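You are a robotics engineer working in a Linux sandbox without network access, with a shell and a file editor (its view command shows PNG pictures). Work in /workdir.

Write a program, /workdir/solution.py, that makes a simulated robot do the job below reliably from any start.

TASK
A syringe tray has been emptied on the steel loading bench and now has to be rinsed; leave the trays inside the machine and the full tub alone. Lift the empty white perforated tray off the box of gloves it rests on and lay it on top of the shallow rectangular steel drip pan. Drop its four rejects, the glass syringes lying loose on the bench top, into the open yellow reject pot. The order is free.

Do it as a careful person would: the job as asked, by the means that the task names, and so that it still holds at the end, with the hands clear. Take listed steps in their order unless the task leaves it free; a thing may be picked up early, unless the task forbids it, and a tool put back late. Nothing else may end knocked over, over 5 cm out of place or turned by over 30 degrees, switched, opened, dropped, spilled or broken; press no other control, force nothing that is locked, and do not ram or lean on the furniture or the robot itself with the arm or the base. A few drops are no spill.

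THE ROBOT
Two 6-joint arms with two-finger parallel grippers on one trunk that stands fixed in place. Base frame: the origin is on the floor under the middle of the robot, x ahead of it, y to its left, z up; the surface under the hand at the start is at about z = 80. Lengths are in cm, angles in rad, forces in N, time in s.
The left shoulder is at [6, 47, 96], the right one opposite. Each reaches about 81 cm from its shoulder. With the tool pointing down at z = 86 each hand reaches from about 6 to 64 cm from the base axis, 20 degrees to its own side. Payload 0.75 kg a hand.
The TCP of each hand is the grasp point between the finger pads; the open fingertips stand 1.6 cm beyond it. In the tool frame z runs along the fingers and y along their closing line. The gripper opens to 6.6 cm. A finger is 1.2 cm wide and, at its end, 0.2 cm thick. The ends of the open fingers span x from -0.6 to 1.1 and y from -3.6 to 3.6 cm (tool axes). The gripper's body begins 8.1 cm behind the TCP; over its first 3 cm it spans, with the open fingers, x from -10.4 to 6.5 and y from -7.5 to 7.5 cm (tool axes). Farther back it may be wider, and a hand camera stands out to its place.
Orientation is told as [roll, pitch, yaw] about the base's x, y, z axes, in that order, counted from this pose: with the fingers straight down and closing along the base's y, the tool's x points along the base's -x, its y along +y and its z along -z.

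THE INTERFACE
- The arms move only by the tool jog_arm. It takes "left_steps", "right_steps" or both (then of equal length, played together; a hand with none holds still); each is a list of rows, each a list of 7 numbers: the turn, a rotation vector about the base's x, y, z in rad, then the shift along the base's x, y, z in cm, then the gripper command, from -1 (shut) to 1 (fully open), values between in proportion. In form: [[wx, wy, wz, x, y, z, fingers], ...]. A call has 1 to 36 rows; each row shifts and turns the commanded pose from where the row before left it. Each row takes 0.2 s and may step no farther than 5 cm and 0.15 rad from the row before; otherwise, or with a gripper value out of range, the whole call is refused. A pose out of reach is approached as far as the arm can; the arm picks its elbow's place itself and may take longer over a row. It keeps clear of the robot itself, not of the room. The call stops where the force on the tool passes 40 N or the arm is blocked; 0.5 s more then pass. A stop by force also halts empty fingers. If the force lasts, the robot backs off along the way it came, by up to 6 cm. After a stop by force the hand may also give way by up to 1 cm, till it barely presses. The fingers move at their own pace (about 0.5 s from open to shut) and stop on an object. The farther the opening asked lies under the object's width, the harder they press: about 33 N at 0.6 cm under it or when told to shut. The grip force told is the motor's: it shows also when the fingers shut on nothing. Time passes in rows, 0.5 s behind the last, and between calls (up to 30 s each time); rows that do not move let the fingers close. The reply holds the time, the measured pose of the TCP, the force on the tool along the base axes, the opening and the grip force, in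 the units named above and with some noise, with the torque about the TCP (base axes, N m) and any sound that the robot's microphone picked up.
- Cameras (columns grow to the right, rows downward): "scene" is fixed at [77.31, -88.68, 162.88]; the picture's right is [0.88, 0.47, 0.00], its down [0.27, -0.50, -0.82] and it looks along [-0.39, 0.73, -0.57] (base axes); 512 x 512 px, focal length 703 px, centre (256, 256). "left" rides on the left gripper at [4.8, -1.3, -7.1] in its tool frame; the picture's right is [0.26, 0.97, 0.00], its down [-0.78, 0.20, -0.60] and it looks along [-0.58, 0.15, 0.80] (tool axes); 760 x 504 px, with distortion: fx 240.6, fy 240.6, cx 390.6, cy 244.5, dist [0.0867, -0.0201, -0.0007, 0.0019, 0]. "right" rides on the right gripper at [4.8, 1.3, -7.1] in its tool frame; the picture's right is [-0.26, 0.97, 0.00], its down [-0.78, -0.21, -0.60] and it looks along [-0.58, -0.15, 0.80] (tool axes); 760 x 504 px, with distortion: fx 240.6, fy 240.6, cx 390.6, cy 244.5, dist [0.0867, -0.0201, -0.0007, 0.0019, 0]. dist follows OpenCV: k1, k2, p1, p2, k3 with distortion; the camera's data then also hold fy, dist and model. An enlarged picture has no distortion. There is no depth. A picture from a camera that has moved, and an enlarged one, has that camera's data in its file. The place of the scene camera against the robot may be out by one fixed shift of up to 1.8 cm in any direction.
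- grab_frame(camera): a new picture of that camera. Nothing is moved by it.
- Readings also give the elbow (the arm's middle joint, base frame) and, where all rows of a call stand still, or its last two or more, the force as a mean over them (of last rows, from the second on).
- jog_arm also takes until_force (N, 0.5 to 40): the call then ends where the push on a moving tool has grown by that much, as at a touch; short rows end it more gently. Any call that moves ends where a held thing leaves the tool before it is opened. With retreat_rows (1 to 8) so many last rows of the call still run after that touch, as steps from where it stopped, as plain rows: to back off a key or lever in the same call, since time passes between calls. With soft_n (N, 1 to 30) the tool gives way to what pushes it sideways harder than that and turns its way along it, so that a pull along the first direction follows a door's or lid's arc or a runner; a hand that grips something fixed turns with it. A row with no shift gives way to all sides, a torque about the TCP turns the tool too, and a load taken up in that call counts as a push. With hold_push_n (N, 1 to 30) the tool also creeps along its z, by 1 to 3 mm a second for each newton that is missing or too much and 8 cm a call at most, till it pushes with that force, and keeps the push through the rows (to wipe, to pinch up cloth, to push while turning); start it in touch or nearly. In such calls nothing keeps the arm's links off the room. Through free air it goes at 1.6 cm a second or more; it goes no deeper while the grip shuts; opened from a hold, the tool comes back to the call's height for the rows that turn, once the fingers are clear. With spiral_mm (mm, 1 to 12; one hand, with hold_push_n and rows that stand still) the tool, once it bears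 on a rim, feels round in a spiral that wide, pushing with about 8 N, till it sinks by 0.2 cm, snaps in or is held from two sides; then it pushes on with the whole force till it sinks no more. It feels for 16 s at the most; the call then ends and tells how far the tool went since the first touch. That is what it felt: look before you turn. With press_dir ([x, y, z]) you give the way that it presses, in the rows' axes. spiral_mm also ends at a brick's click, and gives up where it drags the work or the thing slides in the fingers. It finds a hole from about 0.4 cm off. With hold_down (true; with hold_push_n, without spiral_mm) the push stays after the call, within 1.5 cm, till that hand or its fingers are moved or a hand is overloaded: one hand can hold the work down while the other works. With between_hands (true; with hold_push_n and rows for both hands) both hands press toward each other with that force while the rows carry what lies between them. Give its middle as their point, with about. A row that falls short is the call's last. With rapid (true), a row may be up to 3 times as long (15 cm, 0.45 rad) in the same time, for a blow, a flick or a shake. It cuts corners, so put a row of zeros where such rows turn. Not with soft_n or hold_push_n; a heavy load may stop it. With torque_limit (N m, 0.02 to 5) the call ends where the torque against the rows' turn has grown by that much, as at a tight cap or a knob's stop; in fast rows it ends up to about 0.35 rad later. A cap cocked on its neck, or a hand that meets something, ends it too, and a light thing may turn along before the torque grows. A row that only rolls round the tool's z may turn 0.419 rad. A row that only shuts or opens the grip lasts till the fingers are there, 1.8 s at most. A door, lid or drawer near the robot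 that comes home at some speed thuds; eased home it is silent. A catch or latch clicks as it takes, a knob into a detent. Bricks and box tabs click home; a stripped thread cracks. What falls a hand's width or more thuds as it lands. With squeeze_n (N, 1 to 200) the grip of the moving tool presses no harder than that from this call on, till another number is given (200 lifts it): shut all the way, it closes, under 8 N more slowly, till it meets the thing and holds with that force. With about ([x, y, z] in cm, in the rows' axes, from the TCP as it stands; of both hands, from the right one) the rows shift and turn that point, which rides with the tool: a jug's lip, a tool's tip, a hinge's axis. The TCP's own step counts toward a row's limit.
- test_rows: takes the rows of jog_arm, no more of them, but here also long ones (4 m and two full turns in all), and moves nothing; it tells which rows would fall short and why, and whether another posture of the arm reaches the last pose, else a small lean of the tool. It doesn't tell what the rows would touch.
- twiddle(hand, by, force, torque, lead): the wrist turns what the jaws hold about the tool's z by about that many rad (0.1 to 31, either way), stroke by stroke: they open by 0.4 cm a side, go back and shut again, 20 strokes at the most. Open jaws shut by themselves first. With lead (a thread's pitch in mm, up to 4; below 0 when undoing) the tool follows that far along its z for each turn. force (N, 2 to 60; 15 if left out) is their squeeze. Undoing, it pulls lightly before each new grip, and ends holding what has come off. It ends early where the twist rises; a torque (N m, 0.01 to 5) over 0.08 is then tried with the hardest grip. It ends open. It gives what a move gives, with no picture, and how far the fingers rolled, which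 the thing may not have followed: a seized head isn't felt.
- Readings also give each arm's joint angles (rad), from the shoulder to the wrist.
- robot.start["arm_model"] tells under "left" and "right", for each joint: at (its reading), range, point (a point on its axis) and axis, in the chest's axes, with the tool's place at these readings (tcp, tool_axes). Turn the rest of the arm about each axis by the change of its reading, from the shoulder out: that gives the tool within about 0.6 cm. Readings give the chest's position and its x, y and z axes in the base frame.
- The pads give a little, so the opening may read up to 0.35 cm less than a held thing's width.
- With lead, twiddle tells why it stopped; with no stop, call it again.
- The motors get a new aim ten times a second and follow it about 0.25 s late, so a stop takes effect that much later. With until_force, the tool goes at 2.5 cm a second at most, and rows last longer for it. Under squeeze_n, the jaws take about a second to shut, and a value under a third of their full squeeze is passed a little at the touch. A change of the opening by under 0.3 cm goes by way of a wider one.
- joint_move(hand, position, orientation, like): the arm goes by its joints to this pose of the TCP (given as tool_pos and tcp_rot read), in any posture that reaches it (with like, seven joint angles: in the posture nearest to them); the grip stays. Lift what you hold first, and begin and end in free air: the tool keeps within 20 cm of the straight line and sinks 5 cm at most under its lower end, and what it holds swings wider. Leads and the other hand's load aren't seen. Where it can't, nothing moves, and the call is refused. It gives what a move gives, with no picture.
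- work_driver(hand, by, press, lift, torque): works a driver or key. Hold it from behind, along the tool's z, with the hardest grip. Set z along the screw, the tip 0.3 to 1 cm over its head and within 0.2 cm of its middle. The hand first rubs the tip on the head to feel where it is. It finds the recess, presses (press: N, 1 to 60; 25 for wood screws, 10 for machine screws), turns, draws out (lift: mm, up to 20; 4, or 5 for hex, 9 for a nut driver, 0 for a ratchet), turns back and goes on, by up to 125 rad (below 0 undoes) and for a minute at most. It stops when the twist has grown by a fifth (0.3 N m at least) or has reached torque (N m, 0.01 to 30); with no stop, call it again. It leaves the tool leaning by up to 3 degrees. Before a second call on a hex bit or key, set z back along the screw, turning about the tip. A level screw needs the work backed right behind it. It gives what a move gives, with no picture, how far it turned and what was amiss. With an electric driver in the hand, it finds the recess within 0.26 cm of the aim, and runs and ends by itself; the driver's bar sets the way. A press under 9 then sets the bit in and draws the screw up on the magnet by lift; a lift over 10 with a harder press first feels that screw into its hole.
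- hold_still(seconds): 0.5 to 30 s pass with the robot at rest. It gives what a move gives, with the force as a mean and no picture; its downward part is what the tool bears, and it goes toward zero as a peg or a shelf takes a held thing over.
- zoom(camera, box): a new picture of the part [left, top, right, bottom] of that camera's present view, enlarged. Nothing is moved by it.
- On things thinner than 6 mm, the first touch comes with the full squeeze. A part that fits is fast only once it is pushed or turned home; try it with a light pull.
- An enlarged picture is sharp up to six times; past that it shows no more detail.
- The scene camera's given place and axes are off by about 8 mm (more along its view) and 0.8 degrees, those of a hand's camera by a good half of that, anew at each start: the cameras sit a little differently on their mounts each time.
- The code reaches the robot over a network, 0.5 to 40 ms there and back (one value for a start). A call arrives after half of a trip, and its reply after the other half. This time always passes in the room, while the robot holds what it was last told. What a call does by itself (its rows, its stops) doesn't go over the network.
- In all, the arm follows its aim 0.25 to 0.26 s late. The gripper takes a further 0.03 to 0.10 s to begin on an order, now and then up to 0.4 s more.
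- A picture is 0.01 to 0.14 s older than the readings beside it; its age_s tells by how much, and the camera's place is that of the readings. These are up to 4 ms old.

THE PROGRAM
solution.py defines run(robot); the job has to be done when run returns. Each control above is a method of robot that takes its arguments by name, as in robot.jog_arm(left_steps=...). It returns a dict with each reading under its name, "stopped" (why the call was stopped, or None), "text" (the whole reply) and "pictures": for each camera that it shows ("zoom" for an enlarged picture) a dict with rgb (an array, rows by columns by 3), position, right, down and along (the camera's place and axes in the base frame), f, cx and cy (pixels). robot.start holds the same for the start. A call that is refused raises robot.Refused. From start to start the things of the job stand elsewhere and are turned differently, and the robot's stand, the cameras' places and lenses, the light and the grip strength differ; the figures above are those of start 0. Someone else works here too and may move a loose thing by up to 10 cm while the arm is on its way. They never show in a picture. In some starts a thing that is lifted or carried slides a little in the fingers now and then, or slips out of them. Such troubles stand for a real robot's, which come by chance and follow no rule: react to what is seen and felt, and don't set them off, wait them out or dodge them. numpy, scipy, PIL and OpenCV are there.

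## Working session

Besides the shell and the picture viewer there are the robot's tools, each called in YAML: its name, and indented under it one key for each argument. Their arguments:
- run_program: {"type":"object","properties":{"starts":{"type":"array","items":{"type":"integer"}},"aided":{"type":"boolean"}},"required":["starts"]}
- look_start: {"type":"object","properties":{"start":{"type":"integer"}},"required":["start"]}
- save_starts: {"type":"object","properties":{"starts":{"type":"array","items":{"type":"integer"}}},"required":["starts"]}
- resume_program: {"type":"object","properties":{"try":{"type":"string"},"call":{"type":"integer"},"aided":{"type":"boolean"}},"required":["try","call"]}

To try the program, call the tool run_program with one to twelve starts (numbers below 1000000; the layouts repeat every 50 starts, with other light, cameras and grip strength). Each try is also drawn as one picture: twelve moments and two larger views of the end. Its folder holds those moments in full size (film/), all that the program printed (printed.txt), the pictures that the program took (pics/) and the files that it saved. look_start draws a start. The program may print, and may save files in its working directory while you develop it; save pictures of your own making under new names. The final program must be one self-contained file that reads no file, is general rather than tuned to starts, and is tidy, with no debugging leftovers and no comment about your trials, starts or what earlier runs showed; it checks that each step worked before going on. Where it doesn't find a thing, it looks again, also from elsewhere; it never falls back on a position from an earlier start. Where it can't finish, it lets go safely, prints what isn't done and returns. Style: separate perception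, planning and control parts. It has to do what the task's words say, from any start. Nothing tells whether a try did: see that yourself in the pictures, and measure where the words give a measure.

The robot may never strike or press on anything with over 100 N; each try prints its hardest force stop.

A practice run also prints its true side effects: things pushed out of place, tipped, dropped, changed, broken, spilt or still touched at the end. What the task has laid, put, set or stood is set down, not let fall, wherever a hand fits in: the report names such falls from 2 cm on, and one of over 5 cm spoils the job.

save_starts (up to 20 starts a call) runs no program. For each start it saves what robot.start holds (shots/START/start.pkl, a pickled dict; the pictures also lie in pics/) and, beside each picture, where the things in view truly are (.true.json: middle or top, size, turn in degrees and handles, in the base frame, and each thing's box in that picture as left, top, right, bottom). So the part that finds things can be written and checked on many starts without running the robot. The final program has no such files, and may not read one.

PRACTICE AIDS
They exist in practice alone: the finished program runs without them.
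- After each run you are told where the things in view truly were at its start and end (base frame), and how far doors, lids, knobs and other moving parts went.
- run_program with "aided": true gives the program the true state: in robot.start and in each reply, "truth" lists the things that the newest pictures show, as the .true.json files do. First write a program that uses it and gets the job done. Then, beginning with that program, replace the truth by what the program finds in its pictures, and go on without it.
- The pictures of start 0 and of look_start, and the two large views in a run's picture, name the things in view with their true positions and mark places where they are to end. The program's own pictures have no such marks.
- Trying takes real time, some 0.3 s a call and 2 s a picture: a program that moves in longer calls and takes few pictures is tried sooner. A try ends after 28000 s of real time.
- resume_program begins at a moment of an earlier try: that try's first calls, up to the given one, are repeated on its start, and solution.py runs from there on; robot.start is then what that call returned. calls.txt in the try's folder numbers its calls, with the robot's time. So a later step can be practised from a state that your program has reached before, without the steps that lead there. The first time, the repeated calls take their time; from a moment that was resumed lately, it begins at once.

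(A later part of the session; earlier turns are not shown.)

run_program:
  starts: [8019,8020,8023,8024,8025,8026,8028,8030,8032,8033,8034,8035]

```text
start 8019: the program ran to its end; ended at 254 s after 159 calls; force stops 0; side effects: none; picture: runs/043_start8019/film.png
truly, at the start (base frame, cm): empty syringe tray middle [52.0, 23.0, 87.5], turned -90.0 degrees; steel drip pan middle [51.3, -6.6, 81.4], turned -99.0 degrees; sound sample syringe middle [25.9, -3.0, 80.5], turned -90.0 degrees; reject pot middle [26.4, 17.7, 85.9], turned -173.0 degrees; sound sample syringe middle [25.9, -8.0, 80.5], turned -90.0 degrees; sound sample syringe middle [25.9, -13.0, 80.5], turned -90.0 degrees; cracked sample syringe middle [25.9, -18.0, 80.5], turned -90.0 degrees; tip cap middle [22.5, -13.0, 80.4], turned -90.0 degrees; tip cap middle [22.5, -8.0, 80.4], turned -90.0 degrees; tip cap middle [22.5, -18.0, 80.4], turned -90.0 degrees; tip cap middle [22.5, -3.0, 80.4], turned -90.0 degrees; magnifying glass middle [51.5, 69.5, 80.9], turned -85.0 degrees; sponge middle [51.0, 50.0, 81.6]; batch card middle [63.0, 72.0, 80.0], turned -86.0 degrees; wiping cloth middle [57.8, 91.8, 80.1]
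truly, at the end (base frame, cm): empty syringe tray middle [50.8, -7.5, 83.7], turned -75.0 degrees; steel drip pan middle [51.3, -6.6, 81.4], turned -99.0 degrees; reject pot middle [26.4, 17.7, 85.9], turned -173.0 degrees; sponge middle [51.0, 50.0, 81.6]; magnifying glass middle [51.5, 69.5, 80.9], turned -85.0 degrees; batch card middle [63.0, 72.0, 80.0], turned -86.0 degrees; tare button middle [69.4, 39.2, 81.9], slid to -0.0 (shut 0.0, open 0.2); box of nitrile gloves middle [52.0, 23.0, 83.3], turned 0.0 degrees; ink pad middle [78.5, 69.0, 80.8], turned -90.0 degrees
truly, parts that move: tare button slides from 0 (shut) to 2 (open) mm: -0 at the start, -0 to -0 on the way, -0 at the end; right bench drawer slides from 0 (shut) to 340 (open) mm: 0 at the start, 0 to 0 on the way, 0 at the end; left bench drawer slides from 0 (shut) to 340 (open) mm: 0 at the start, 0 to 0 on the way, 0 at the end
Done.

start 8020: the program ran to its end; ended at 288 s after 185 calls; force stops 0; side effects: none; picture: runs/043_start8020/film.png
truly, at the start (base frame, cm): empty syringe tray middle [52.0, 23.0, 87.5], turned -90.0 degrees; steel drip pan middle [49.8, 0.0, 81.4], turned -91.0 degrees; sound sample syringe middle [25.9, -3.0, 80.5], turned -90.0 degrees; reject pot middle [27.2, 12.5, 85.9], turned 43.0 degrees; sound sample syringe middle [25.9, -8.0, 80.5], turned -90.0 degrees; sound sample syringe middle [25.9, -13.0, 80.5], turned -90.0 degrees; cracked sample syringe middle [25.9, -18.0, 80.5], turned -90.0 degrees; tip cap middle [22.5, -18.0, 80.4], turned -90.0 degrees; tip cap middle [22.5, -13.0, 80.4], turned -90.0 degrees; tip cap middle [22.5, -8.0, 80.4], turned -90.0 degrees; tip cap middle [22.5, -3.0, 80.4], turned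 -90.0 degrees; magnifying glass middle [51.5, 69.5, 80.9], turned -85.0 degrees; sponge middle [51.0, 50.0, 81.6]
truly, at the end (base frame, cm): empty syringe tray middle [49.1, -1.1, 83.7], turned -104.0 degrees; steel drip pan middle [49.8, 0.0, 81.4], turned -91.0 degrees; reject pot middle [27.2, 12.5, 85.9], turned 43.0 degrees; sponge middle [51.0, 50.0, 81.6]
truly, parts that move: left bench drawer slides from 0 (shut) to 340 (open) mm: 0 at the start, 0 to 0 on the way, 0 at the end; right bench drawer slides from 0 (shut) to 340 (open) mm: 0 at the start, 0 to 0 on the way, 0 at the end; tare button slides from 0 (shut) to 2 (open) mm: -0 at the start, -0 to -0 on the way, -0 at the end
Done.

start 8023: the program ran to its end; ended at 276 s after 172 calls; force stops 0; side effects: none; picture: runs/043_start8023/film.png
truly, at the start (base frame, cm): empty syringe tray middle [52.0, 23.0, 87.5], turned -90.0 degrees; steel drip pan middle [42.3, -10.5, 81.4], turned 177.0 degrees; sound sample syringe middle [25.9, -3.0, 80.5], turned -90.0 degrees; reject pot middle [26.9, 13.2, 85.9], turned 140.0 degrees; sound sample syringe middle [25.9, -8.0, 80.5], turned -90.0 degrees; sound sample syringe middle [25.9, -13.0, 80.5], turned -90.0 degrees; cracked sample syringe middle [25.9, -18.0, 80.5], turned -90.0 degrees; magnifying glass middle [51.5, 69.5, 80.9], turned -85.0 degrees; tip cap middle [22.5, -13.0, 80.4], turned -90.0 degrees; tip cap middle [22.5, -8.0, 80.4], turned -90.0 degrees; tip cap middle [22.5, -18.0, 80.4], turned -90.0 degrees; tip cap middle [22.5, -3.0, 80.4], turned -90.0 degrees; sponge middle [51.0, 50.0, 81.6]; batch card middle [63.0, 72.0, 80.0], turned -86.0 degrees; wiping cloth middle [57.8, 91.8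, 80.1]
truly, at the end (base frame, cm): empty syringe tray middle [42.4, -9.9, 83.7], turned -64.0 degrees; steel drip pan middle [42.3, -10.5, 81.4], turned 177.0 degrees; reject pot middle [26.9, 13.3, 85.9], turned 140.0 degrees; sponge middle [51.0, 50.0, 81.6]
truly, parts that move: tare button slides from 0 (shut) to 2 (open) mm: -0 at the start, -0 to -0 on the way, -0 at the end; right bench drawer slides from 0 (shut) to 340 (open) mm: 0 at the start, 0 to 0 on the way, 0 at the end; left bench drawer slides from 0 (shut) to 340 (open) mm: 0 at the start, 0 to 0 on the way, 0 at the end
Done.

start 8024: the program ran to its end; ended at 284 s after 177 calls; force stops 0; side effects: none; picture: runs/043_start8024/film.png
truly, at the start (base frame, cm): empty syringe tray middle [52.0, 23.0, 87.5], turned -90.0 degrees; steel drip pan middle [53.8, -8.7, 81.4], turned 95.0 degrees; sound sample syringe middle [25.9, -3.0, 80.5], turned -90.0 degrees; reject pot middle [30.0, 11.1, 85.9], turned 65.0 degrees; sound sample syringe middle [25.9, -8.0, 80.5], turned -90.0 degrees; sound sample syringe middle [25.9, -13.0, 80.5], turned -90.0 degrees; cracked sample syringe middle [25.9, -18.0, 80.5], turned -90.0 degrees; tip cap middle [22.5, -13.0, 80.4], turned -90.0 degrees; tip cap middle [22.5, -8.0, 80.4], turned -90.0 degrees; tip cap middle [22.5, -18.0, 80.4], turned -90.0 degrees; tip cap middle [22.5, -3.0, 80.4], turned -90.0 degrees; box of nitrile gloves middle [52.0, 23.0, 83.3], turned 0.0 degrees
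truly, at the end (base frame, cm): empty syringe tray middle [54.0, -9.0, 83.7], turned -107.0 degrees; steel drip pan middle [53.8, -8.7, 81.4], turned 95.0 degrees; reject pot middle [30.0, 11.2, 85.9], turned 65.0 degrees; magnifying glass middle [51.5, 69.5, 80.9], turned -85.0 degrees
truly, parts that move: tare button slides from 0 (shut) to 2 (open) mm: -0 at the start, -0 to -0 on the way, -0 at the end; right bench drawer slides from 0 (shut) to 340 (open) mm: 0 at the start, 0 to 0 on the way, 0 at the end
Done.

start 8025: the program ran to its end; ended at 289 s after 181 calls; force stops 0; side effects: none; picture: runs/043_start8025/film.png
truly, at the start (base frame, cm): empty syringe tray middle [57.0, 23.0, 87.5], turned -90.0 degrees; steel drip pan middle [58.2, -15.4, 81.4], turned 47.0 degrees; sound sample syringe middle [30.9, -3.0, 80.5], turned -90.0 degrees; reject pot middle [36.3, 13.1, 85.9], turned -3.0 degrees; sound sample syringe middle [30.9, -8.0, 80.5], turned -90.0 degrees; sound sample syringe middle [30.9, -13.0, 80.5], turned -90.0 degrees; cracked sample syringe middle [30.9, -18.0, 80.5], turned -90.0 degrees; tip cap middle [27.5, -3.0, 80.4], turned -90.0 degrees; tip cap middle [27.5, -13.0, 80.4], turned -90.0 degrees; tip cap middle [27.5, -8.0, 80.4], turned -90.0 degrees; tip cap middle [27.5, -18.0, 80.4], turned -90.0 degrees; box of nitrile gloves middle [57.0, 23.0, 83.3], turned 0.0 degrees
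truly, at the end (base frame, cm): empty syringe tray middle [57.8, -15.7, 83.7], turned -89.0 degrees; steel drip pan middle [58.2, -15.4, 81.4], turned 47.0 degrees; reject pot middle [36.3, 13.1, 85.9], turned -2.0 degrees; sponge middle [56.0, 50.0, 81.6]; magnifying glass middle [56.5, 69.5, 80.9], turned -85.0 degrees
truly, parts that move: left bench drawer slides from 0 (shut) to 340 (open) mm: 0 at the start, 0 to 0 on the way, 0 at the end; tare button slides from 0 (shut) to 2 (open) mm: -0 at the start, -0 to -0 on the way, -0 at the end; right bench drawer slides from 0 (shut) to 340 (open) mm: 0 at the start, 0 to 0 on the way, 0 at the end
Done.

start 8026: the program ran to its end; ended at 275 s after 175 calls; force stops 0; side effects: none; picture: runs/043_start8026/film.png
truly, at the start (base frame, cm): empty syringe tray middle [52.0, 23.0, 87.5], turned -90.0 degrees; steel drip pan middle [55.1, -17.6, 81.4], turned -24.0 degrees; sound sample syringe middle [25.9, -3.0, 80.5], turned -90.0 degrees; reject pot middle [30.9, 10.4, 85.9], turned -66.0 degrees; sound sample syringe middle [25.9, -8.0, 80.5], turned -90.0 degrees; sound sample syringe middle [25.9, -13.0, 80.5], turned -90.0 degrees; cracked sample syringe middle [25.9, -18.0, 80.5], turned -90.0 degrees; tip cap middle [22.5, -18.0, 80.4], turned -90.0 degrees; tip cap middle [22.5, -13.0, 80.4], turned -90.0 degrees; magnifying glass middle [51.5, 69.5, 80.9], turned -85.0 degrees; tip cap middle [22.5, -8.0, 80.4], turned -90.0 degrees; tip cap middle [22.5, -3.0, 80.4], turned -90.0 degrees; sponge middle [51.0, 50.0, 81.6]; batch card middle [63.0, 72.0, 80.0], turned -86.0 degrees; wiping cloth middle [57.8, 91.8, 80.1]
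truly, at the end (base frame, cm): empty syringe tray middle [55.2, -17.0, 83.7], turned -90.0 degrees; steel drip pan middle [55.1, -17.6, 81.4], turned -24.0 degrees; reject pot middle [31.0, 10.5, 85.9], turned -66.0 degrees; sponge middle [51.0, 50.0, 81.6]
truly, parts that move: tare button slides from 0 (shut) to 2 (open) mm: -0 at the start, -0 to -0 on the way, -0 at the end; right bench drawer slides from 0 (shut) to 340 (open) mm: 0 at the start, 0 to 0 on the way, 0 at the end
Done.

start 8028: the program ran to its end; ended at 269 s after 166 calls; force stops 0; side effects: none; picture: runs/043_start8028/film.png
truly, at the start (base frame, cm): empty syringe tray middle [52.0, 23.0, 87.5], turned -90.0 degrees; steel drip pan middle [55.7, 1.5, 81.4], turned 62.0 degrees; sound sample syringe middle [25.9, -3.0, 80.5], turned -90.0 degrees; reject pot middle [32.2, 11.0, 85.9], turned 142.0 degrees; sound sample syringe middle [25.9, -8.0, 80.5], turned -90.0 degrees; sound sample syringe middle [25.9, -13.0, 80.5], turned -90.0 degrees; cracked sample syringe middle [25.9, -18.0, 80.5], turned -90.0 degrees; tip cap middle [22.5, -13.0, 80.4], turned -90.0 degrees; tip cap middle [22.5, -8.0, 80.4], turned -90.0 degrees; tip cap middle [22.5, -18.0, 80.4], turned -90.0 degrees; tip cap middle [22.5, -3.0, 80.4], turned -90.0 degrees; magnifying glass middle [51.5, 69.5, 80.9], turned -85.0 degrees; sponge middle [51.0, 50.0, 81.6]; batch card middle [63.0, 72.0, 80.0], turned -86.0 degrees; wiping cloth middle [57.8, 91.8, 80.1]
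truly, at the end (base frame, cm): empty syringe tray middle [54.9, 0.7, 83.7], turned -90.0 degrees; steel drip pan middle [55.7, 1.5, 81.4], turned 62.0 degrees; reject pot middle [32.2, 11.1, 85.9], turned 141.0 degrees
truly, parts that move: right bench drawer slides from 0 (shut) to 340 (open) mm: 0 at the start, 0 to 0 on the way, 0 at the end; tare button slides from 0 (shut) to 2 (open) mm: -0 at the start, -0 to -0 on the way, -0 at the end
Done.

start 8030: the program ran to its end; ended at 280 s after 177 calls; force stops 0; side effects: none; picture: runs/043_start8030/film.png
truly, at the start (base frame, cm): empty syringe tray middle [52.0, 23.0, 87.5], turned -90.0 degrees; steel drip pan middle [49.7, -4.0, 81.4], turned 61.0 degrees; sound sample syringe middle [25.9, -3.0, 80.5], turned -90.0 degrees; reject pot middle [30.5, 18.0, 85.9], turned -13.0 degrees; sound sample syringe middle [25.9, -8.0, 80.5], turned -90.0 degrees; sound sample syringe middle [25.9, -13.0, 80.5], turned -90.0 degrees; cracked sample syringe middle [25.9, -18.0, 80.5], turned -90.0 degrees; tip cap middle [22.5, -13.0, 80.4], turned -90.0 degrees; tip cap middle [22.5, -8.0, 80.4], turned -90.0 degrees; tip cap middle [22.5, -18.0, 80.4], turned -90.0 degrees; tip cap middle [22.5, -3.0, 80.4], turned -90.0 degrees; magnifying glass middle [51.5, 69.5, 80.9], turned -85.0 degrees; sponge middle [51.0, 50.0, 81.6]; batch card middle [63.0, 72.0, 80.0], turned -86.0 degrees; wiping cloth middle [57.8, 91.8, 80.1]
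truly, at the end (base frame, cm): empty syringe tray middle [49.2, -4.6, 83.7], turned -90.0 degrees; steel drip pan middle [49.7, -4.0, 81.4], turned 61.0 degrees; reject pot middle [30.5, 18.1, 85.9], turned -12.0 degrees
truly, parts that move: tare button slides from 0 (shut) to 2 (open) mm: -0 at the start, -0 to -0 on the way, -0 at the end; right bench drawer slides from 0 (shut) to 340 (open) mm: 0 at the start, 0 to 0 on the way, 0 at the end
Done.

start 8032: the program ran to its end; ended at 284 s after 177 calls; force stops 0; side effects: none; picture: runs/043_start8032/film.png
truly, at the start (base frame, cm): empty syringe tray middle [52.0, 23.0, 87.5], turned -90.0 degrees; steel drip pan middle [46.8, -14.6, 81.4], turned 78.0 degrees; sound sample syringe middle [25.9, -3.0, 80.5], turned -90.0 degrees; reject pot middle [31.9, 19.3, 85.9], turned 37.0 degrees; sound sample syringe middle [25.9, -8.0, 80.5], turned -90.0 degrees; sound sample syringe middle [25.9, -13.0, 80.5], turned -90.0 degrees; cracked sample syringe middle [25.9, -18.0, 80.5], turned -90.0 degrees; tip cap middle [22.5, -18.0, 80.4], turned -90.0 degrees; tip cap middle [22.5, -13.0, 80.4], turned -90.0 degrees; tip cap middle [22.5, -8.0, 80.4], turned -90.0 degrees; tip cap middle [22.5, -3.0, 80.4], turned -90.0 degrees; box of nitrile gloves middle [52.0, 23.0, 83.3], turned 0.0 degrees
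truly, at the end (base frame, cm): empty syringe tray middle [46.4, -15.7, 83.7], turned -74.0 degrees; steel drip pan middle [46.8, -14.6, 81.4], turned 78.0 degrees; reject pot middle [31.9, 19.4, 85.9], turned 37.0 degrees; sponge middle [51.0, 50.0, 81.6]
truly, parts that move: left bench drawer slides from 0 (shut) to 340 (open) mm: 0 at the start, 0 to 0 on the way, 0 at the end; tare button slides from 0 (shut) to 2 (open) mm: -0 at the start, -0 to -0 on the way, -0 at the end; right bench drawer slides from 0 (shut) to 340 (open) mm: 0 at the start, 0 to 0 on the way, 0 at the end
Done.

start 8033: the program ran to its end; ended at 275 s after 171 calls; force stops 0; side effects: none; picture: runs/043_start8033/film.png
truly, at the start (base frame, cm): empty syringe tray middle [52.0, 23.0, 87.5], turned -90.0 degrees; steel drip pan middle [47.7, -5.7, 81.4], turned -85.0 degrees; sound sample syringe middle [25.9, -3.0, 80.5], turned -90.0 degrees; reject pot middle [30.3, 19.1, 85.9], turned -161.0 degrees; sound sample syringe middle [25.9, -8.0, 80.5], turned -90.0 degrees; sound sample syringe middle [25.9, -13.0, 80.5], turned -90.0 degrees; cracked sample syringe middle [25.9, -18.0, 80.5], turned -90.0 degrees; tip cap middle [22.5, -8.0, 80.4], turned -90.0 degrees; tip cap middle [22.5, -13.0, 80.4], turned -90.0 degrees; tip cap middle [22.5, -3.0, 80.4], turned -90.0 degrees; tip cap middle [22.5, -18.0, 80.4], turned -90.0 degrees; magnifying glass middle [51.5, 69.5, 80.9], turned -85.0 degrees; sponge middle [51.0, 50.0, 81.6]; batch card middle [63.0, 72.0, 80.0], turned -86.0 degrees; wiping cloth middle [57.8, 91.8, 80.1]
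truly, at the end (base frame, cm): empty syringe tray middle [47.5, -7.0, 83.7], turned -62.0 degrees; steel drip pan middle [47.7, -5.7, 81.4], turned -85.0 degrees; reject pot middle [30.3, 19.1, 85.9], turned -161.0 degrees; sponge middle [51.0, 50.0, 81.6]; magnifying glass middle [51.5, 69.5, 80.9], turned -85.0 degrees
truly, parts that move: tare button slides from 0 (shut) to 2 (open) mm: -0 at the start, -0 to -0 on the way, -0 at the end; right bench drawer slides from 0 (shut) to 340 (open) mm: 0 at the start, 0 to 0 on the way, 0 at the end
Done.

start 8034: the program ran to its end; ended at 273 s after 167 calls; force stops 0; side effects: none; picture: runs/043_start8034/film.png
truly, at the start (base frame, cm): empty syringe tray middle [52.0, 28.0, 87.5], turned -90.0 degrees; steel drip pan middle [47.0, -12.1, 81.4], turned 151.0 degrees; sound sample syringe middle [25.9, 2.0, 80.5], turned -90.0 degrees; reject pot middle [28.8, 16.2, 85.9], turned -113.0 degrees; sound sample syringe middle [25.9, -3.0, 80.5], turned -90.0 degrees; sound sample syringe middle [25.9, -8.0, 80.5], turned -90.0 degrees; cracked sample syringe middle [25.9, -13.0, 80.5], turned -90.0 degrees; tip cap middle [22.5, -8.0, 80.4], turned -90.0 degrees; tip cap middle [22.5, -13.0, 80.4], turned -90.0 degrees; tip cap middle [22.5, -3.0, 80.4], turned -90.0 degrees; tip cap middle [22.5, 2.0, 80.4], turned -90.0 degrees; box of nitrile gloves middle [52.0, 28.0, 83.3], turned 0.0 degrees
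truly, at the end (base frame, cm): empty syringe tray middle [47.2, -12.0, 83.7], turned -71.0 degrees; steel drip pan middle [47.0, -12.1, 81.4], turned 151.0 degrees; reject pot middle [28.9, 16.3, 85.9], turned -113.0 degrees; sponge middle [51.0, 55.0, 81.6]
truly, parts that move: tare button slides from 0 (shut) to 2 (open) mm: -0 at the start, -0 to -0 on the way, -0 at the end; right bench drawer slides from 0 (shut) to 340 (open) mm: 0 at the start, 0 to 0 on the way, 0 at the end; left bench drawer slides from 0 (shut) to 340 (open) mm: 0 at the start, 0 to 0 on the way, 0 at the end
Done.

start 8035: the program ran to its end; ended at 354 s after 187 calls; force stops 0; side effects: none; picture: runs/043_start8035/film.png
truly, at the start (base frame, cm): empty syringe tray middle [57.0, 28.0, 87.5], turned -90.0 degrees; steel drip pan middle [51.8, -11.0, 81.4], turned 46.0 degrees; sound sample syringe middle [30.9, 2.0, 80.5], turned -90.0 degrees; reject pot middle [35.0, 23.1, 85.9], turned -71.0 degrees; sound sample syringe middle [30.9, -3.0, 80.5], turned -90.0 degrees; sound sample syringe middle [30.9, -8.0, 80.5], turned -90.0 degrees; cracked sample syringe middle [30.9, -13.0, 80.5], turned -90.0 degrees; tip cap middle [27.5, -8.0, 80.4], turned -90.0 degrees; tip cap middle [27.5, -3.0, 80.4], turned -90.0 degrees; tip cap middle [27.5, -13.0, 80.4], turned -90.0 degrees; tip cap middle [27.5, 2.0, 80.4], turned -90.0 degrees; magnifying glass middle [56.5, 74.5, 80.9], turned -85.0 degrees; sponge middle [56.0, 55.0, 81.6]; left bench drawer middle [42.8, 74.0, 67.3], slid to 0.0 (shut 0.0, open 34.0)
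truly, at the end (base frame, cm): empty syringe tray middle [52.1, -11.3, 83.7], turned -72.0 degrees; steel drip pan middle [51.8, -11.0, 81.4], turned 46.0 degrees; reject pot middle [35.1, 23.1, 85.9], turned -71.0 degrees; sponge middle [56.0, 55.0, 81.6]
truly, parts that move: left bench drawer slides from 0 (shut) to 340 (open) mm: 0 at the start, 0 to 0 on the way, 0 at the end; right bench drawer slides from 0 (shut) to 340 (open) mm: 0 at the start, 0 to 0 on the way, 0 at the end; tare button slides from 0 (shut) to 2 (open) mm: -0 at the start, -0 to -0 on the way, -0 at the end
Done.
```

run_program:
  starts: [8003,8027,8037,8039,8040,8042,8043,8044,8045,8046,8047,8048]

```text
start 8003: the program ran to its end; ended at 309 s after 166 calls; force stops 0; side effects: none; picture: runs/044_start8003/film.png
truly, at the start (base frame, cm): empty syringe tray middle [57.0, 28.0, 87.5], turned -90.0 degrees; steel drip pan middle [60.2, -12.8, 81.4], turned 48.0 degrees; sound sample syringe middle [30.9, 2.0, 80.5], turned -90.0 degrees; reject pot middle [35.9, 27.4, 85.9], turned 120.0 degrees; sound sample syringe middle [30.9, -3.0, 80.5], turned -90.0 degrees; sound sample syringe middle [30.9, -8.0, 80.5], turned -90.0 degrees; cracked sample syringe middle [30.9, -13.0, 80.5], turned -90.0 degrees; tip cap middle [27.5, -8.0, 80.4], turned -90.0 degrees; tip cap middle [27.5, -3.0, 80.4], turned -90.0 degrees; tip cap middle [27.5, -13.0, 80.4], turned -90.0 degrees; tip cap middle [27.5, 2.0, 80.4], turned -90.0 degrees; magnifying glass middle [56.5, 74.5, 80.9], turned -85.0 degrees; sponge middle [56.0, 55.0, 81.6]; left bench drawer middle [42.9, 74.0, 67.3], slid to 0.0 (shut 0.0, open 34.0)
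truly, at the end (base frame, cm): empty syringe tray middle [60.8, -13.1, 83.7], turned -78.0 degrees; steel drip pan middle [60.2, -12.8, 81.4], turned 48.0 degrees; reject pot middle [35.9, 27.4, 85.9], turned 120.0 degrees
truly, parts that move: left bench drawer slides from 0 (shut) to 340 (open) mm: 0 at the start, 0 to 0 on the way, 0 at the end; right bench drawer slides from 0 (shut) to 340 (open) mm: 0 at the start, 0 to 0 on the way, 0 at the end; tare button slides from 0 (shut) to 2 (open) mm: -0 at the start, -0 to -0 on the way, -0 at the end
Done.

start 8027: the program ran to its end; ended at 284 s after 173 calls; force stops 0; side effects: none; picture: runs/044_start8027/film.png
truly, at the start (base frame, cm): empty syringe tray middle [57.0, 28.0, 87.5], turned -90.0 degrees; steel drip pan middle [60.9, -14.3, 81.4], turned -72.0 degrees; sound sample syringe middle [30.9, 2.0, 80.5], turned -90.0 degrees; reject pot middle [37.4, 11.3, 85.9], turned 99.0 degrees; sound sample syringe middle [30.9, -3.0, 80.5], turned -90.0 degrees; sound sample syringe middle [30.9, -8.0, 80.5], turned -90.0 degrees; cracked sample syringe middle [30.9, -13.0, 80.5], turned -90.0 degrees; tip cap middle [27.5, -8.0, 80.4], turned -90.0 degrees; tip cap middle [27.5, -13.0, 80.4], turned -90.0 degrees; tip cap middle [27.5, -3.0, 80.4], turned -90.0 degrees; tip cap middle [27.5, 2.0, 80.4], turned -90.0 degrees; magnifying glass middle [56.5, 74.5, 80.9], turned -85.0 degrees; sponge middle [56.0, 55.0, 81.6]; left bench drawer middle [42.8, 74.0, 67.3], slid to 0.0 (shut 0.0, open 34.0)
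truly, at the end (base frame, cm): empty syringe tray middle [60.8, -14.7, 83.7], turned -94.0 degrees; steel drip pan middle [60.9, -14.3, 81.4], turned -72.0 degrees; reject pot middle [37.4, 11.4, 85.9], turned 99.0 degrees
truly, parts that move: left bench drawer slides from 0 (shut) to 340 (open) mm: 0 at the start, 0 to 0 on the way, 0 at the end; right bench drawer slides from 0 (shut) to 340 (open) mm: 0 at the start, 0 to 0 on the way, 0 at the end; tare button slides from 0 (shut) to 2 (open) mm: -0 at the start, -0 to -0 on the way, -0 at the end
Done.

start 8037: the program ran to its end; ended at 305 s after 184 calls; force stops 0; side effects: none; picture: runs/044_start8037/film.png
truly, at the start (base frame, cm): empty syringe tray middle [52.0, 18.0, 87.5], turned -90.0 degrees; steel drip pan middle [53.9, -8.7, 81.4], turned -11.0 degrees; sound sample syringe middle [25.9, -8.0, 80.5], turned -90.0 degrees; reject pot middle [27.6, 5.6, 85.9], turned 57.0 degrees; sound sample syringe middle [25.9, -13.0, 80.5], turned -90.0 degrees; sound sample syringe middle [25.9, -18.0, 80.5], turned -90.0 degrees; cracked sample syringe middle [25.9, -23.0, 80.5], turned -90.0 degrees; tip cap middle [22.5, -8.0, 80.4], turned -90.0 degrees; tip cap middle [22.5, -18.0, 80.4], turned -90.0 degrees; tip cap middle [22.5, -23.0, 80.4], turned -90.0 degrees; tip cap middle [22.5, -13.0, 80.4], turned -90.0 degrees; box of nitrile gloves middle [52.0, 18.0, 83.3], turned 0.0 degrees
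truly, at the end (base frame, cm): empty syringe tray middle [53.3, -9.5, 83.7], turned -89.0 degrees; steel drip pan middle [53.9, -8.7, 81.4], turned -12.0 degrees; reject pot middle [27.6, 5.7, 85.9], turned 57.0 degrees; magnifying glass middle [51.5, 64.5, 80.9], turned -85.0 degrees; sponge middle [51.0, 45.0, 81.6]
truly, parts that move: tare button slides from 0 (shut) to 2 (open) mm: -0 at the start, -0 to -0 on the way, -0 at the end; right bench drawer slides from 0 (shut) to 340 (open) mm: 0 at the start, 0 to 0 on the way, 0 at the end; left bench drawer slides from 0 (shut) to 340 (open) mm: 0 at the start, 0 to 0 on the way, 0 at the end
Done.

start 8039: the program ran to its end; ended at 286 s after 180 calls; force stops 0; side effects: none; picture: runs/044_start8039/film.png
truly, at the start (base frame, cm): empty syringe tray middle [52.0, 28.0, 87.5], turned -90.0 degrees; steel drip pan middle [44.9, -9.3, 81.4], turned 135.0 degrees; sound sample syringe middle [25.9, 2.0, 80.5], turned -90.0 degrees; reject pot middle [30.3, 17.7, 85.9], turned 40.0 degrees; sound sample syringe middle [25.9, -3.0, 80.5], turned -90.0 degrees; sound sample syringe middle [25.9, -8.0, 80.5], turned -90.0 degrees; cracked sample syringe middle [25.9, -13.0, 80.5], turned -90.0 degrees; tip cap middle [22.5, -8.0, 80.4], turned -90.0 degrees; tip cap middle [22.5, -13.0, 80.4], turned -90.0 degrees; tip cap middle [22.5, -3.0, 80.4], turned -90.0 degrees; tip cap middle [22.5, 2.0, 80.4], turned -90.0 degrees; box of nitrile gloves middle [52.0, 28.0, 83.3], turned 0.0 degrees; right bench drawer middle [37.8, -14.8, 67.3], slid to 0.0 (shut 0.0, open 34.0)
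truly, at the end (base frame, cm): empty syringe tray middle [45.2, -9.2, 83.7], turned -74.0 degrees; steel drip pan middle [44.9, -9.3, 81.4], turned 135.0 degrees; reject pot middle [30.3, 17.8, 85.9], turned 40.0 degrees; sponge middle [51.0, 55.0, 81.6]
truly, parts that move: right bench drawer slides from 0 (shut) to 340 (open) mm: 0 at the start, 0 to 0 on the way, 0 at the end; tare button slides from 0 (shut) to 2 (open) mm: -0 at the start, -0 to -0 on the way, -0 at the end
Done.

start 8040: the program ran to its end; ended at 293 s after 184 calls; force stops 0; side effects: none; picture: runs/044_start8040/film.png
truly, at the start (base frame, cm): empty syringe tray middle [52.0, 23.0, 87.5], turned -90.0 degrees; steel drip pan middle [52.9, -13.2, 81.4], turned 46.0 degrees; sound sample syringe middle [25.9, -3.0, 80.5], turned -90.0 degrees; reject pot middle [33.1, 11.6, 85.9], turned 6.0 degrees; sound sample syringe middle [25.9, -8.0, 80.5], turned -90.0 degrees; sound sample syringe middle [25.9, -13.0, 80.5], turned -90.0 degrees; cracked sample syringe middle [25.9, -18.0, 80.5], turned -90.0 degrees; magnifying glass middle [51.5, 69.5, 80.9], turned -85.0 degrees; tip cap middle [22.5, -18.0, 80.4], turned -90.0 degrees; tip cap middle [22.5, -13.0, 80.4], turned -90.0 degrees; tip cap middle [22.5, -8.0, 80.4], turned -90.0 degrees; tip cap middle [22.5, -3.0, 80.4], turned -90.0 degrees; batch card middle [63.0, 72.0, 80.0], turned -86.0 degrees; wiping cloth middle [57.8, 91.8, 80.1]
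truly, at the end (base frame, cm): empty syringe tray middle [52.7, -13.2, 83.7], turned -87.0 degrees; steel drip pan middle [52.9, -13.2, 81.4], turned 46.0 degrees; reject pot middle [33.2, 11.6, 85.9], turned 7.0 degrees; sponge middle [51.0, 50.0, 81.6]
truly, parts that move: right bench drawer slides from 0 (shut) to 340 (open) mm: 0 at the start, 0 to 0 on the way, 0 at the end; tare button slides from 0 (shut) to 2 (open) mm: -0 at the start, -0 to -0 on the way, -0 at the end
Done.

start 8042: the program ran to its end; ended at 285 s after 183 calls; force stops 0; side effects: none; picture: runs/044_start8042/film.png
truly, at the start (base frame, cm): empty syringe tray middle [52.0, 28.0, 87.5], turned -90.0 degrees; steel drip pan middle [49.3, -1.6, 81.4], turned 158.0 degrees; sound sample syringe middle [25.9, 2.0, 80.5], turned -90.0 degrees; reject pot middle [32.3, 20.6, 85.9], turned 62.0 degrees; sound sample syringe middle [25.9, -3.0, 80.5], turned -90.0 degrees; sound sample syringe middle [25.9, -8.0, 80.5], turned -90.0 degrees; cracked sample syringe middle [25.9, -13.0, 80.5], turned -90.0 degrees; tip cap middle [22.5, -8.0, 80.4], turned -90.0 degrees; tip cap middle [22.5, -3.0, 80.4], turned -90.0 degrees; tip cap middle [22.5, -13.0, 80.4], turned -90.0 degrees; tip cap middle [22.5, 2.0, 80.4], turned -90.0 degrees; magnifying glass middle [51.5, 74.5, 80.9], turned -85.0 degrees; sponge middle [51.0, 55.0, 81.6]; batch card middle [63.0, 77.0, 80.0], turned -86.0 degrees
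truly, at the end (base frame, cm): empty syringe tray middle [49.4, -1.1, 83.7], turned -90.0 degrees; steel drip pan middle [49.3, -1.6, 81.4], turned 158.0 degrees; reject pot middle [32.3, 20.7, 85.9], turned 62.0 degrees; sponge middle [51.0, 55.0, 81.6]
truly, parts that move: tare button slides from 0 (shut) to 2 (open) mm: -0 at the start, -0 to -0 on the way, -0 at the end; right bench drawer slides from 0 (shut) to 340 (open) mm: 0 at the start, 0 to 0 on the way, 0 at the end
Done.

start 8043: the program ran to its end; ended at 290 s after 176 calls; force stops 0; side effects: none; picture: runs/044_start8043/film.png
truly, at the start (base frame, cm): empty syringe tray middle [52.0, 18.0, 87.5], turned -90.0 degrees; steel drip pan middle [53.6, -24.5, 81.4], turned -91.0 degrees; sound sample syringe middle [25.9, -8.0, 80.5], turned -90.0 degrees; reject pot middle [29.9, 1.4, 85.9], turned -56.0 degrees; sound sample syringe middle [25.9, -13.0, 80.5], turned -90.0 degrees; sound sample syringe middle [25.9, -18.0, 80.5], turned -90.0 degrees; cracked sample syringe middle [25.9, -23.0, 80.5], turned -90.0 degrees; tip cap middle [22.5, -8.0, 80.4], turned -90.0 degrees; tip cap middle [22.5, -18.0, 80.4], turned -90.0 degrees; tip cap middle [22.5, -23.0, 80.4], turned -90.0 degrees; tip cap middle [22.5, -13.0, 80.4], turned -90.0 degrees; box of nitrile gloves middle [52.0, 18.0, 83.3], turned 0.0 degrees
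truly, at the end (base frame, cm): empty syringe tray middle [53.2, -25.8, 83.7], turned -69.0 degrees; steel drip pan middle [53.6, -24.5, 81.4], turned -91.0 degrees; reject pot middle [29.9, 1.4, 85.9], turned -56.0 degrees; magnifying glass middle [51.5, 64.5, 80.9], turned -85.0 degrees
truly, parts that move: right bench drawer slides from 0 (shut) to 340 (open) mm: 0 at the start, 0 to 0 on the way, 0 at the end; left bench drawer slides from 0 (shut) to 340 (open) mm: 0 at the start, 0 to 0 on the way, 0 at the end; tare button slides from 0 (shut) to 2 (open) mm: -0 at the start, -0 to -0 on the way, -0 at the end
Done.

start 8044: the program ran to its end; ended at 287 s after 179 calls; force stops 0; side effects: none; picture: runs/044_start8044/film.png
truly, at the start (base frame, cm): empty syringe tray middle [52.0, 23.0, 87.5], turned -90.0 degrees; steel drip pan middle [52.9, -15.3, 81.4], turned 9.0 degrees; sound sample syringe middle [25.9, -3.0, 80.5], turned -90.0 degrees; reject pot middle [29.6, 9.9, 85.9], turned 38.0 degrees; sound sample syringe middle [25.9, -8.0, 80.5], turned -90.0 degrees; sound sample syringe middle [25.9, -13.0, 80.5], turned -90.0 degrees; cracked sample syringe middle [25.9, -18.0, 80.5], turned -90.0 degrees; tip cap middle [22.5, -18.0, 80.4], turned -90.0 degrees; tip cap middle [22.5, -13.0, 80.4], turned -90.0 degrees; tip cap middle [22.5, -3.0, 80.4], turned -90.0 degrees; tip cap middle [22.5, -8.0, 80.4], turned -90.0 degrees; box of nitrile gloves middle [52.0, 23.0, 83.3], turned 0.0 degrees
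truly, at the end (base frame, cm): empty syringe tray middle [52.8, -15.5, 83.7], turned -65.0 degrees; steel drip pan middle [52.9, -15.3, 81.4], turned 9.0 degrees; reject pot middle [29.7, 10.0, 85.9], turned 38.0 degrees; sponge middle [51.0, 50.0, 81.6]
truly, parts that move: left bench drawer slides from 0 (shut) to 340 (open) mm: 0 at the start, 0 to 0 on the way, 0 at the end; right bench drawer slides from 0 (shut) to 340 (open) mm: 0 at the start, 0 to 0 on the way, 0 at the end; tare button slides from 0 (shut) to 2 (open) mm: -0 at the start, -0 to -0 on the way, -0 at the end
Done.

start 8045: the program ran to its end; ended at 299 s after 175 calls; force stops 0; side effects: none; picture: runs/044_start8045/film.png
truly, at the start (base frame, cm): empty syringe tray middle [52.0, 18.0, 87.5], turned -90.0 degrees; steel drip pan middle [52.5, -13.8, 81.4], turned 38.0 degrees; sound sample syringe middle [25.9, -8.0, 80.5], turned -90.0 degrees; reject pot middle [29.1, 4.2, 85.9], turned 88.0 degrees; sound sample syringe middle [25.9, -13.0, 80.5], turned -90.0 degrees; sound sample syringe middle [25.9, -18.0, 80.5], turned -90.0 degrees; cracked sample syringe middle [25.9, -23.0, 80.5], turned -90.0 degrees; tip cap middle [22.5, -18.0, 80.4], turned -90.0 degrees; tip cap middle [22.5, -23.0, 80.4], turned -90.0 degrees; tip cap middle [22.5, -13.0, 80.4], turned -90.0 degrees; tip cap middle [22.5, -8.0, 80.4], turned -90.0 degrees; box of nitrile gloves middle [52.0, 18.0, 83.3], turned 0.0 degrees
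truly, at the end (base frame, cm): empty syringe tray middle [51.9, -14.5, 83.7], turned -82.0 degrees; steel drip pan middle [52.5, -13.8, 81.4], turned 38.0 degrees; reject pot middle [29.1, 4.3, 85.9], turned 88.0 degrees; magnifying glass middle [51.5, 64.5, 80.9], turned -85.0 degrees
truly, parts that move: tare button slides from 0 (shut) to 2 (open) mm: -0 at the start, -0 to -0 on the way, -0 at the end; right bench drawer slides from 0 (shut) to 340 (open) mm: 0 at the start, 0 to 0 on the way, 0 at the end; left bench drawer slides from 0 (shut) to 340 (open) mm: 0 at the start, 0 to 0 on the way, 0 at the end
Done.

start 8046: the program ran to its end; ended at 310 s after 196 calls; force stops 0; side effects: none; picture: runs/044_start8046/film.png
truly, at the start (base frame, cm): empty syringe tray middle [52.0, 23.0, 87.5], turned -90.0 degrees; steel drip pan middle [59.3, -16.1, 81.4], turned -96.0 degrees; sound sample syringe middle [25.9, -3.0, 80.5], turned -90.0 degrees; reject pot middle [31.7, 14.6, 85.9], turned -61.0 degrees; sound sample syringe middle [25.9, -8.0, 80.5], turned -90.0 degrees; sound sample syringe middle [25.9, -13.0, 80.5], turned -90.0 degrees; cracked sample syringe middle [25.9, -18.0, 80.5], turned -90.0 degrees; tip cap middle [22.5, -13.0, 80.4], turned -90.0 degrees; tip cap middle [22.5, -8.0, 80.4], turned -90.0 degrees; tip cap middle [22.5, -18.0, 80.4], turned -90.0 degrees; tip cap middle [22.5, -3.0, 80.4], turned -90.0 degrees; box of nitrile gloves middle [52.0, 23.0, 83.3], turned 0.0 degrees; right bench drawer middle [37.8, -19.8, 67.3], slid to 0.0 (shut 0.0, open 34.0)
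truly, at the end (base frame, cm): empty syringe tray middle [57.9, -17.3, 83.7], turned -89.0 degrees; steel drip pan middle [59.3, -16.1, 81.4], turned -96.0 degrees; reject pot middle [31.7, 14.6, 85.9], turned -61.0 degrees; sponge middle [51.0, 50.0, 81.6]; magnifying glass middle [51.5, 69.5, 80.9], turned -85.0 degrees
truly, parts that move: right bench drawer slides from 0 (shut) to 340 (open) mm: 0 at the start, 0 to 0 on the way, 0 at the end; left bench drawer slides from 0 (shut) to 340 (open) mm: 0 at the start, 0 to 0 on the way, 0 at the end; tare button slides from 0 (shut) to 2 (open) mm: -0 at the start, -0 to -0 on the way, -0 at the end
Setback: the right arm was held up: stopped in row 8 (right hand): the held thing left the tool; the commanded pose is now the measured one
Setback: the tray does not come to rest on the pan
Done.

start 8047: the program ran to its end; ended at 283 s after 177 calls; force stops 0; side effects: none; picture: runs/044_start8047/film.png
truly, at the start (base frame, cm): empty syringe tray middle [57.0, 23.0, 87.5], turned -90.0 degrees; steel drip pan middle [54.9, 0.9, 81.4], turned 90.0 degrees; sound sample syringe middle [30.9, -3.0, 80.5], turned -90.0 degrees; reject pot middle [36.4, 7.2, 85.9], turned 165.0 degrees; sound sample syringe middle [30.9, -8.0, 80.5], turned -90.0 degrees; sound sample syringe middle [30.9, -13.0, 80.5], turned -90.0 degrees; cracked sample syringe middle [30.9, -18.0, 80.5], turned -90.0 degrees; tip cap middle [27.5, -8.0, 80.4], turned -90.0 degrees; tip cap middle [27.5, -13.0, 80.4], turned -90.0 degrees; tip cap middle [27.5, -3.0, 80.4], turned -90.0 degrees; tip cap middle [27.5, -18.0, 80.4], turned -90.0 degrees; magnifying glass middle [56.5, 69.5, 80.9], turned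 -85.0 degrees; sponge middle [56.0, 50.0, 81.6]; left bench drawer middle [42.9, 69.0, 67.3], slid to 0.0 (shut 0.0, open 34.0)
truly, at the end (base frame, cm): empty syringe tray middle [54.2, 0.3, 83.7], turned -107.0 degrees; steel drip pan middle [54.9, 0.9, 81.4], turned 90.0 degrees; reject pot middle [36.4, 7.2, 85.9], turned 165.0 degrees
truly, parts that move: left bench drawer slides from 0 (shut) to 340 (open) mm: 0 at the start, 0 to 0 on the way, 0 at the end; right bench drawer slides from 0 (shut) to 340 (open) mm: 0 at the start, 0 to 0 on the way, 0 at the end; tare button slides from 0 (shut) to 2 (open) mm: -0 at the start, -0 to -0 on the way, -0 at the end
Done.

start 8048: the program ran to its end; ended at 278 s after 168 calls; force stops 0; side effects: none; picture: runs/044_start8048/film.png
truly, at the start (base frame, cm): empty syringe tray middle [52.0, 23.0, 87.5], turned -90.0 degrees; steel drip pan middle [54.1, -9.1, 81.4], turned -43.0 degrees; sound sample syringe middle [25.9, -3.0, 80.5], turned -90.0 degrees; reject pot middle [27.8, 7.0, 85.9], turned 9.0 degrees; sound sample syringe middle [25.9, -8.0, 80.5], turned -90.0 degrees; sound sample syringe middle [25.9, -13.0, 80.5], turned -90.0 degrees; cracked sample syringe middle [25.9, -18.0, 80.5], turned -90.0 degrees; tip cap middle [22.5, -13.0, 80.4], turned -90.0 degrees; tip cap middle [22.5, -8.0, 80.4], turned -90.0 degrees; tip cap middle [22.5, -18.0, 80.4], turned -90.0 degrees; tip cap middle [22.5, -3.0, 80.4], turned -90.0 degrees; magnifying glass middle [51.5, 69.5, 80.9], turned -85.0 degrees; sponge middle [51.0, 50.0, 81.6]; batch card middle [63.0, 72.0, 80.0], turned -86.0 degrees; wiping cloth middle [57.8, 91.8, 80.1]
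truly, at the end (base frame, cm): empty syringe tray middle [54.2, -9.0, 83.7], turned -89.0 degrees; steel drip pan middle [54.1, -9.1, 81.4], turned -43.0 degrees; reject pot middle [27.8, 7.1, 85.9], turned 9.0 degrees; sponge middle [51.0, 50.0, 81.6]; magnifying glass middle [51.5, 69.5, 80.9], turned -85.0 degrees
truly, parts that move: tare button slides from 0 (shut) to 2 (open) mm: -0 at the start, -0 to -0 on the way, -0 at the end; right bench drawer slides from 0 (shut) to 340 (open) mm: 0 at the start, 0 to 0 on the way, 0 at the end; left bench drawer slides from 0 (shut) to 340 (open) mm: 0 at the start, 0 to 0 on the way, 0 at the end
Done.
```

```bash
cd /workdir; ls runs | tail -15; cat runs/044_start8046/printed.txt; ls runs/044_start8046 runs/044_start8046/pics | head -120; diff solution.py dev/final_v15.py && echo same
```

```text
043_start8033
043_start8034
043_start8035
044_start8003
044_start8027
044_start8037
044_start8039
044_start8040
044_start8042
044_start8043
044_start8044
044_start8045
044_start8046
044_start8047
044_start8048
Setback: the right arm was held up: stopped in row 8 (right hand): the held thing left the tool; the commanded pose is now the measured one
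Setback: the tray does not come to rest on the pan
Done.
runs/044_start8046:
calls.txt
film
film.png
pics
printed.txt
solution.py

runs/044_start8046/pics:
000_left.json
000_left.png
000_right.json
000_right.png
000_scene.json
000_scene.png
001_scene.json
001_scene.png
002_zoom.json
002_zoom.png
003_scene.json
003_scene.png
004_scene.json
004_scene.png
008_right.json
008_right.png
009_scene.json
009_scene.png
012_scene.json
012_scene.png
013_right.json
013_right.png
016_right.json
016_right.png
027_right.json
027_right.png
028_scene.json
028_scene.png
030_right.json
030_right.png
031_scene.json
031_scene.png
038_right.json
038_right.png
039_scene.json
039_scene.png
042_scene.json
042_scene.png
043_right.json
043_right.png
047_right.json
047_right.png
059_right.json
059_right.png
060_scene.json
060_scene.png
062_right.json
062_right.png
063_scene.json
063_scene.png
070_right.json
070_right.png
071_scene.json
071_scene.png
074_scene.json
074_scene.png
075_right.json
075_right.png
078_right.json
078_right.png
089_right.json
089_right.png
090_scene.json
090_scene.png
092_right.json
092_right.png
093_scene.json
093_scene.png
102_right.json
102_right.png
103_scene.json
103_scene.png
105_scene.json
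105_scene.png
106_right.json
106_right.png
108_right.json
108_right.png
118_right.json
118_right.png
119_scene.json
119_scene.png
124_right.json
124_right.png
125_scene.json
125_scene.png
133_right.json
133_right.png
134_scene.json
134_scene.png
136_scene.json
136_scene.png
137_zoom.json
137_zoom.png
138_scene.json
138_scene.png
139_scene.json
139_scene.png
143_zoom.json
143_zoom.png
144_scene.json
144_scene.png
145_left.json
145_left.png
151_zoom.json
151_zoom.png
154_zoom.json
154_zoom.png
156_zoom.json
156_zoom.png
158_zoom.json
same
```

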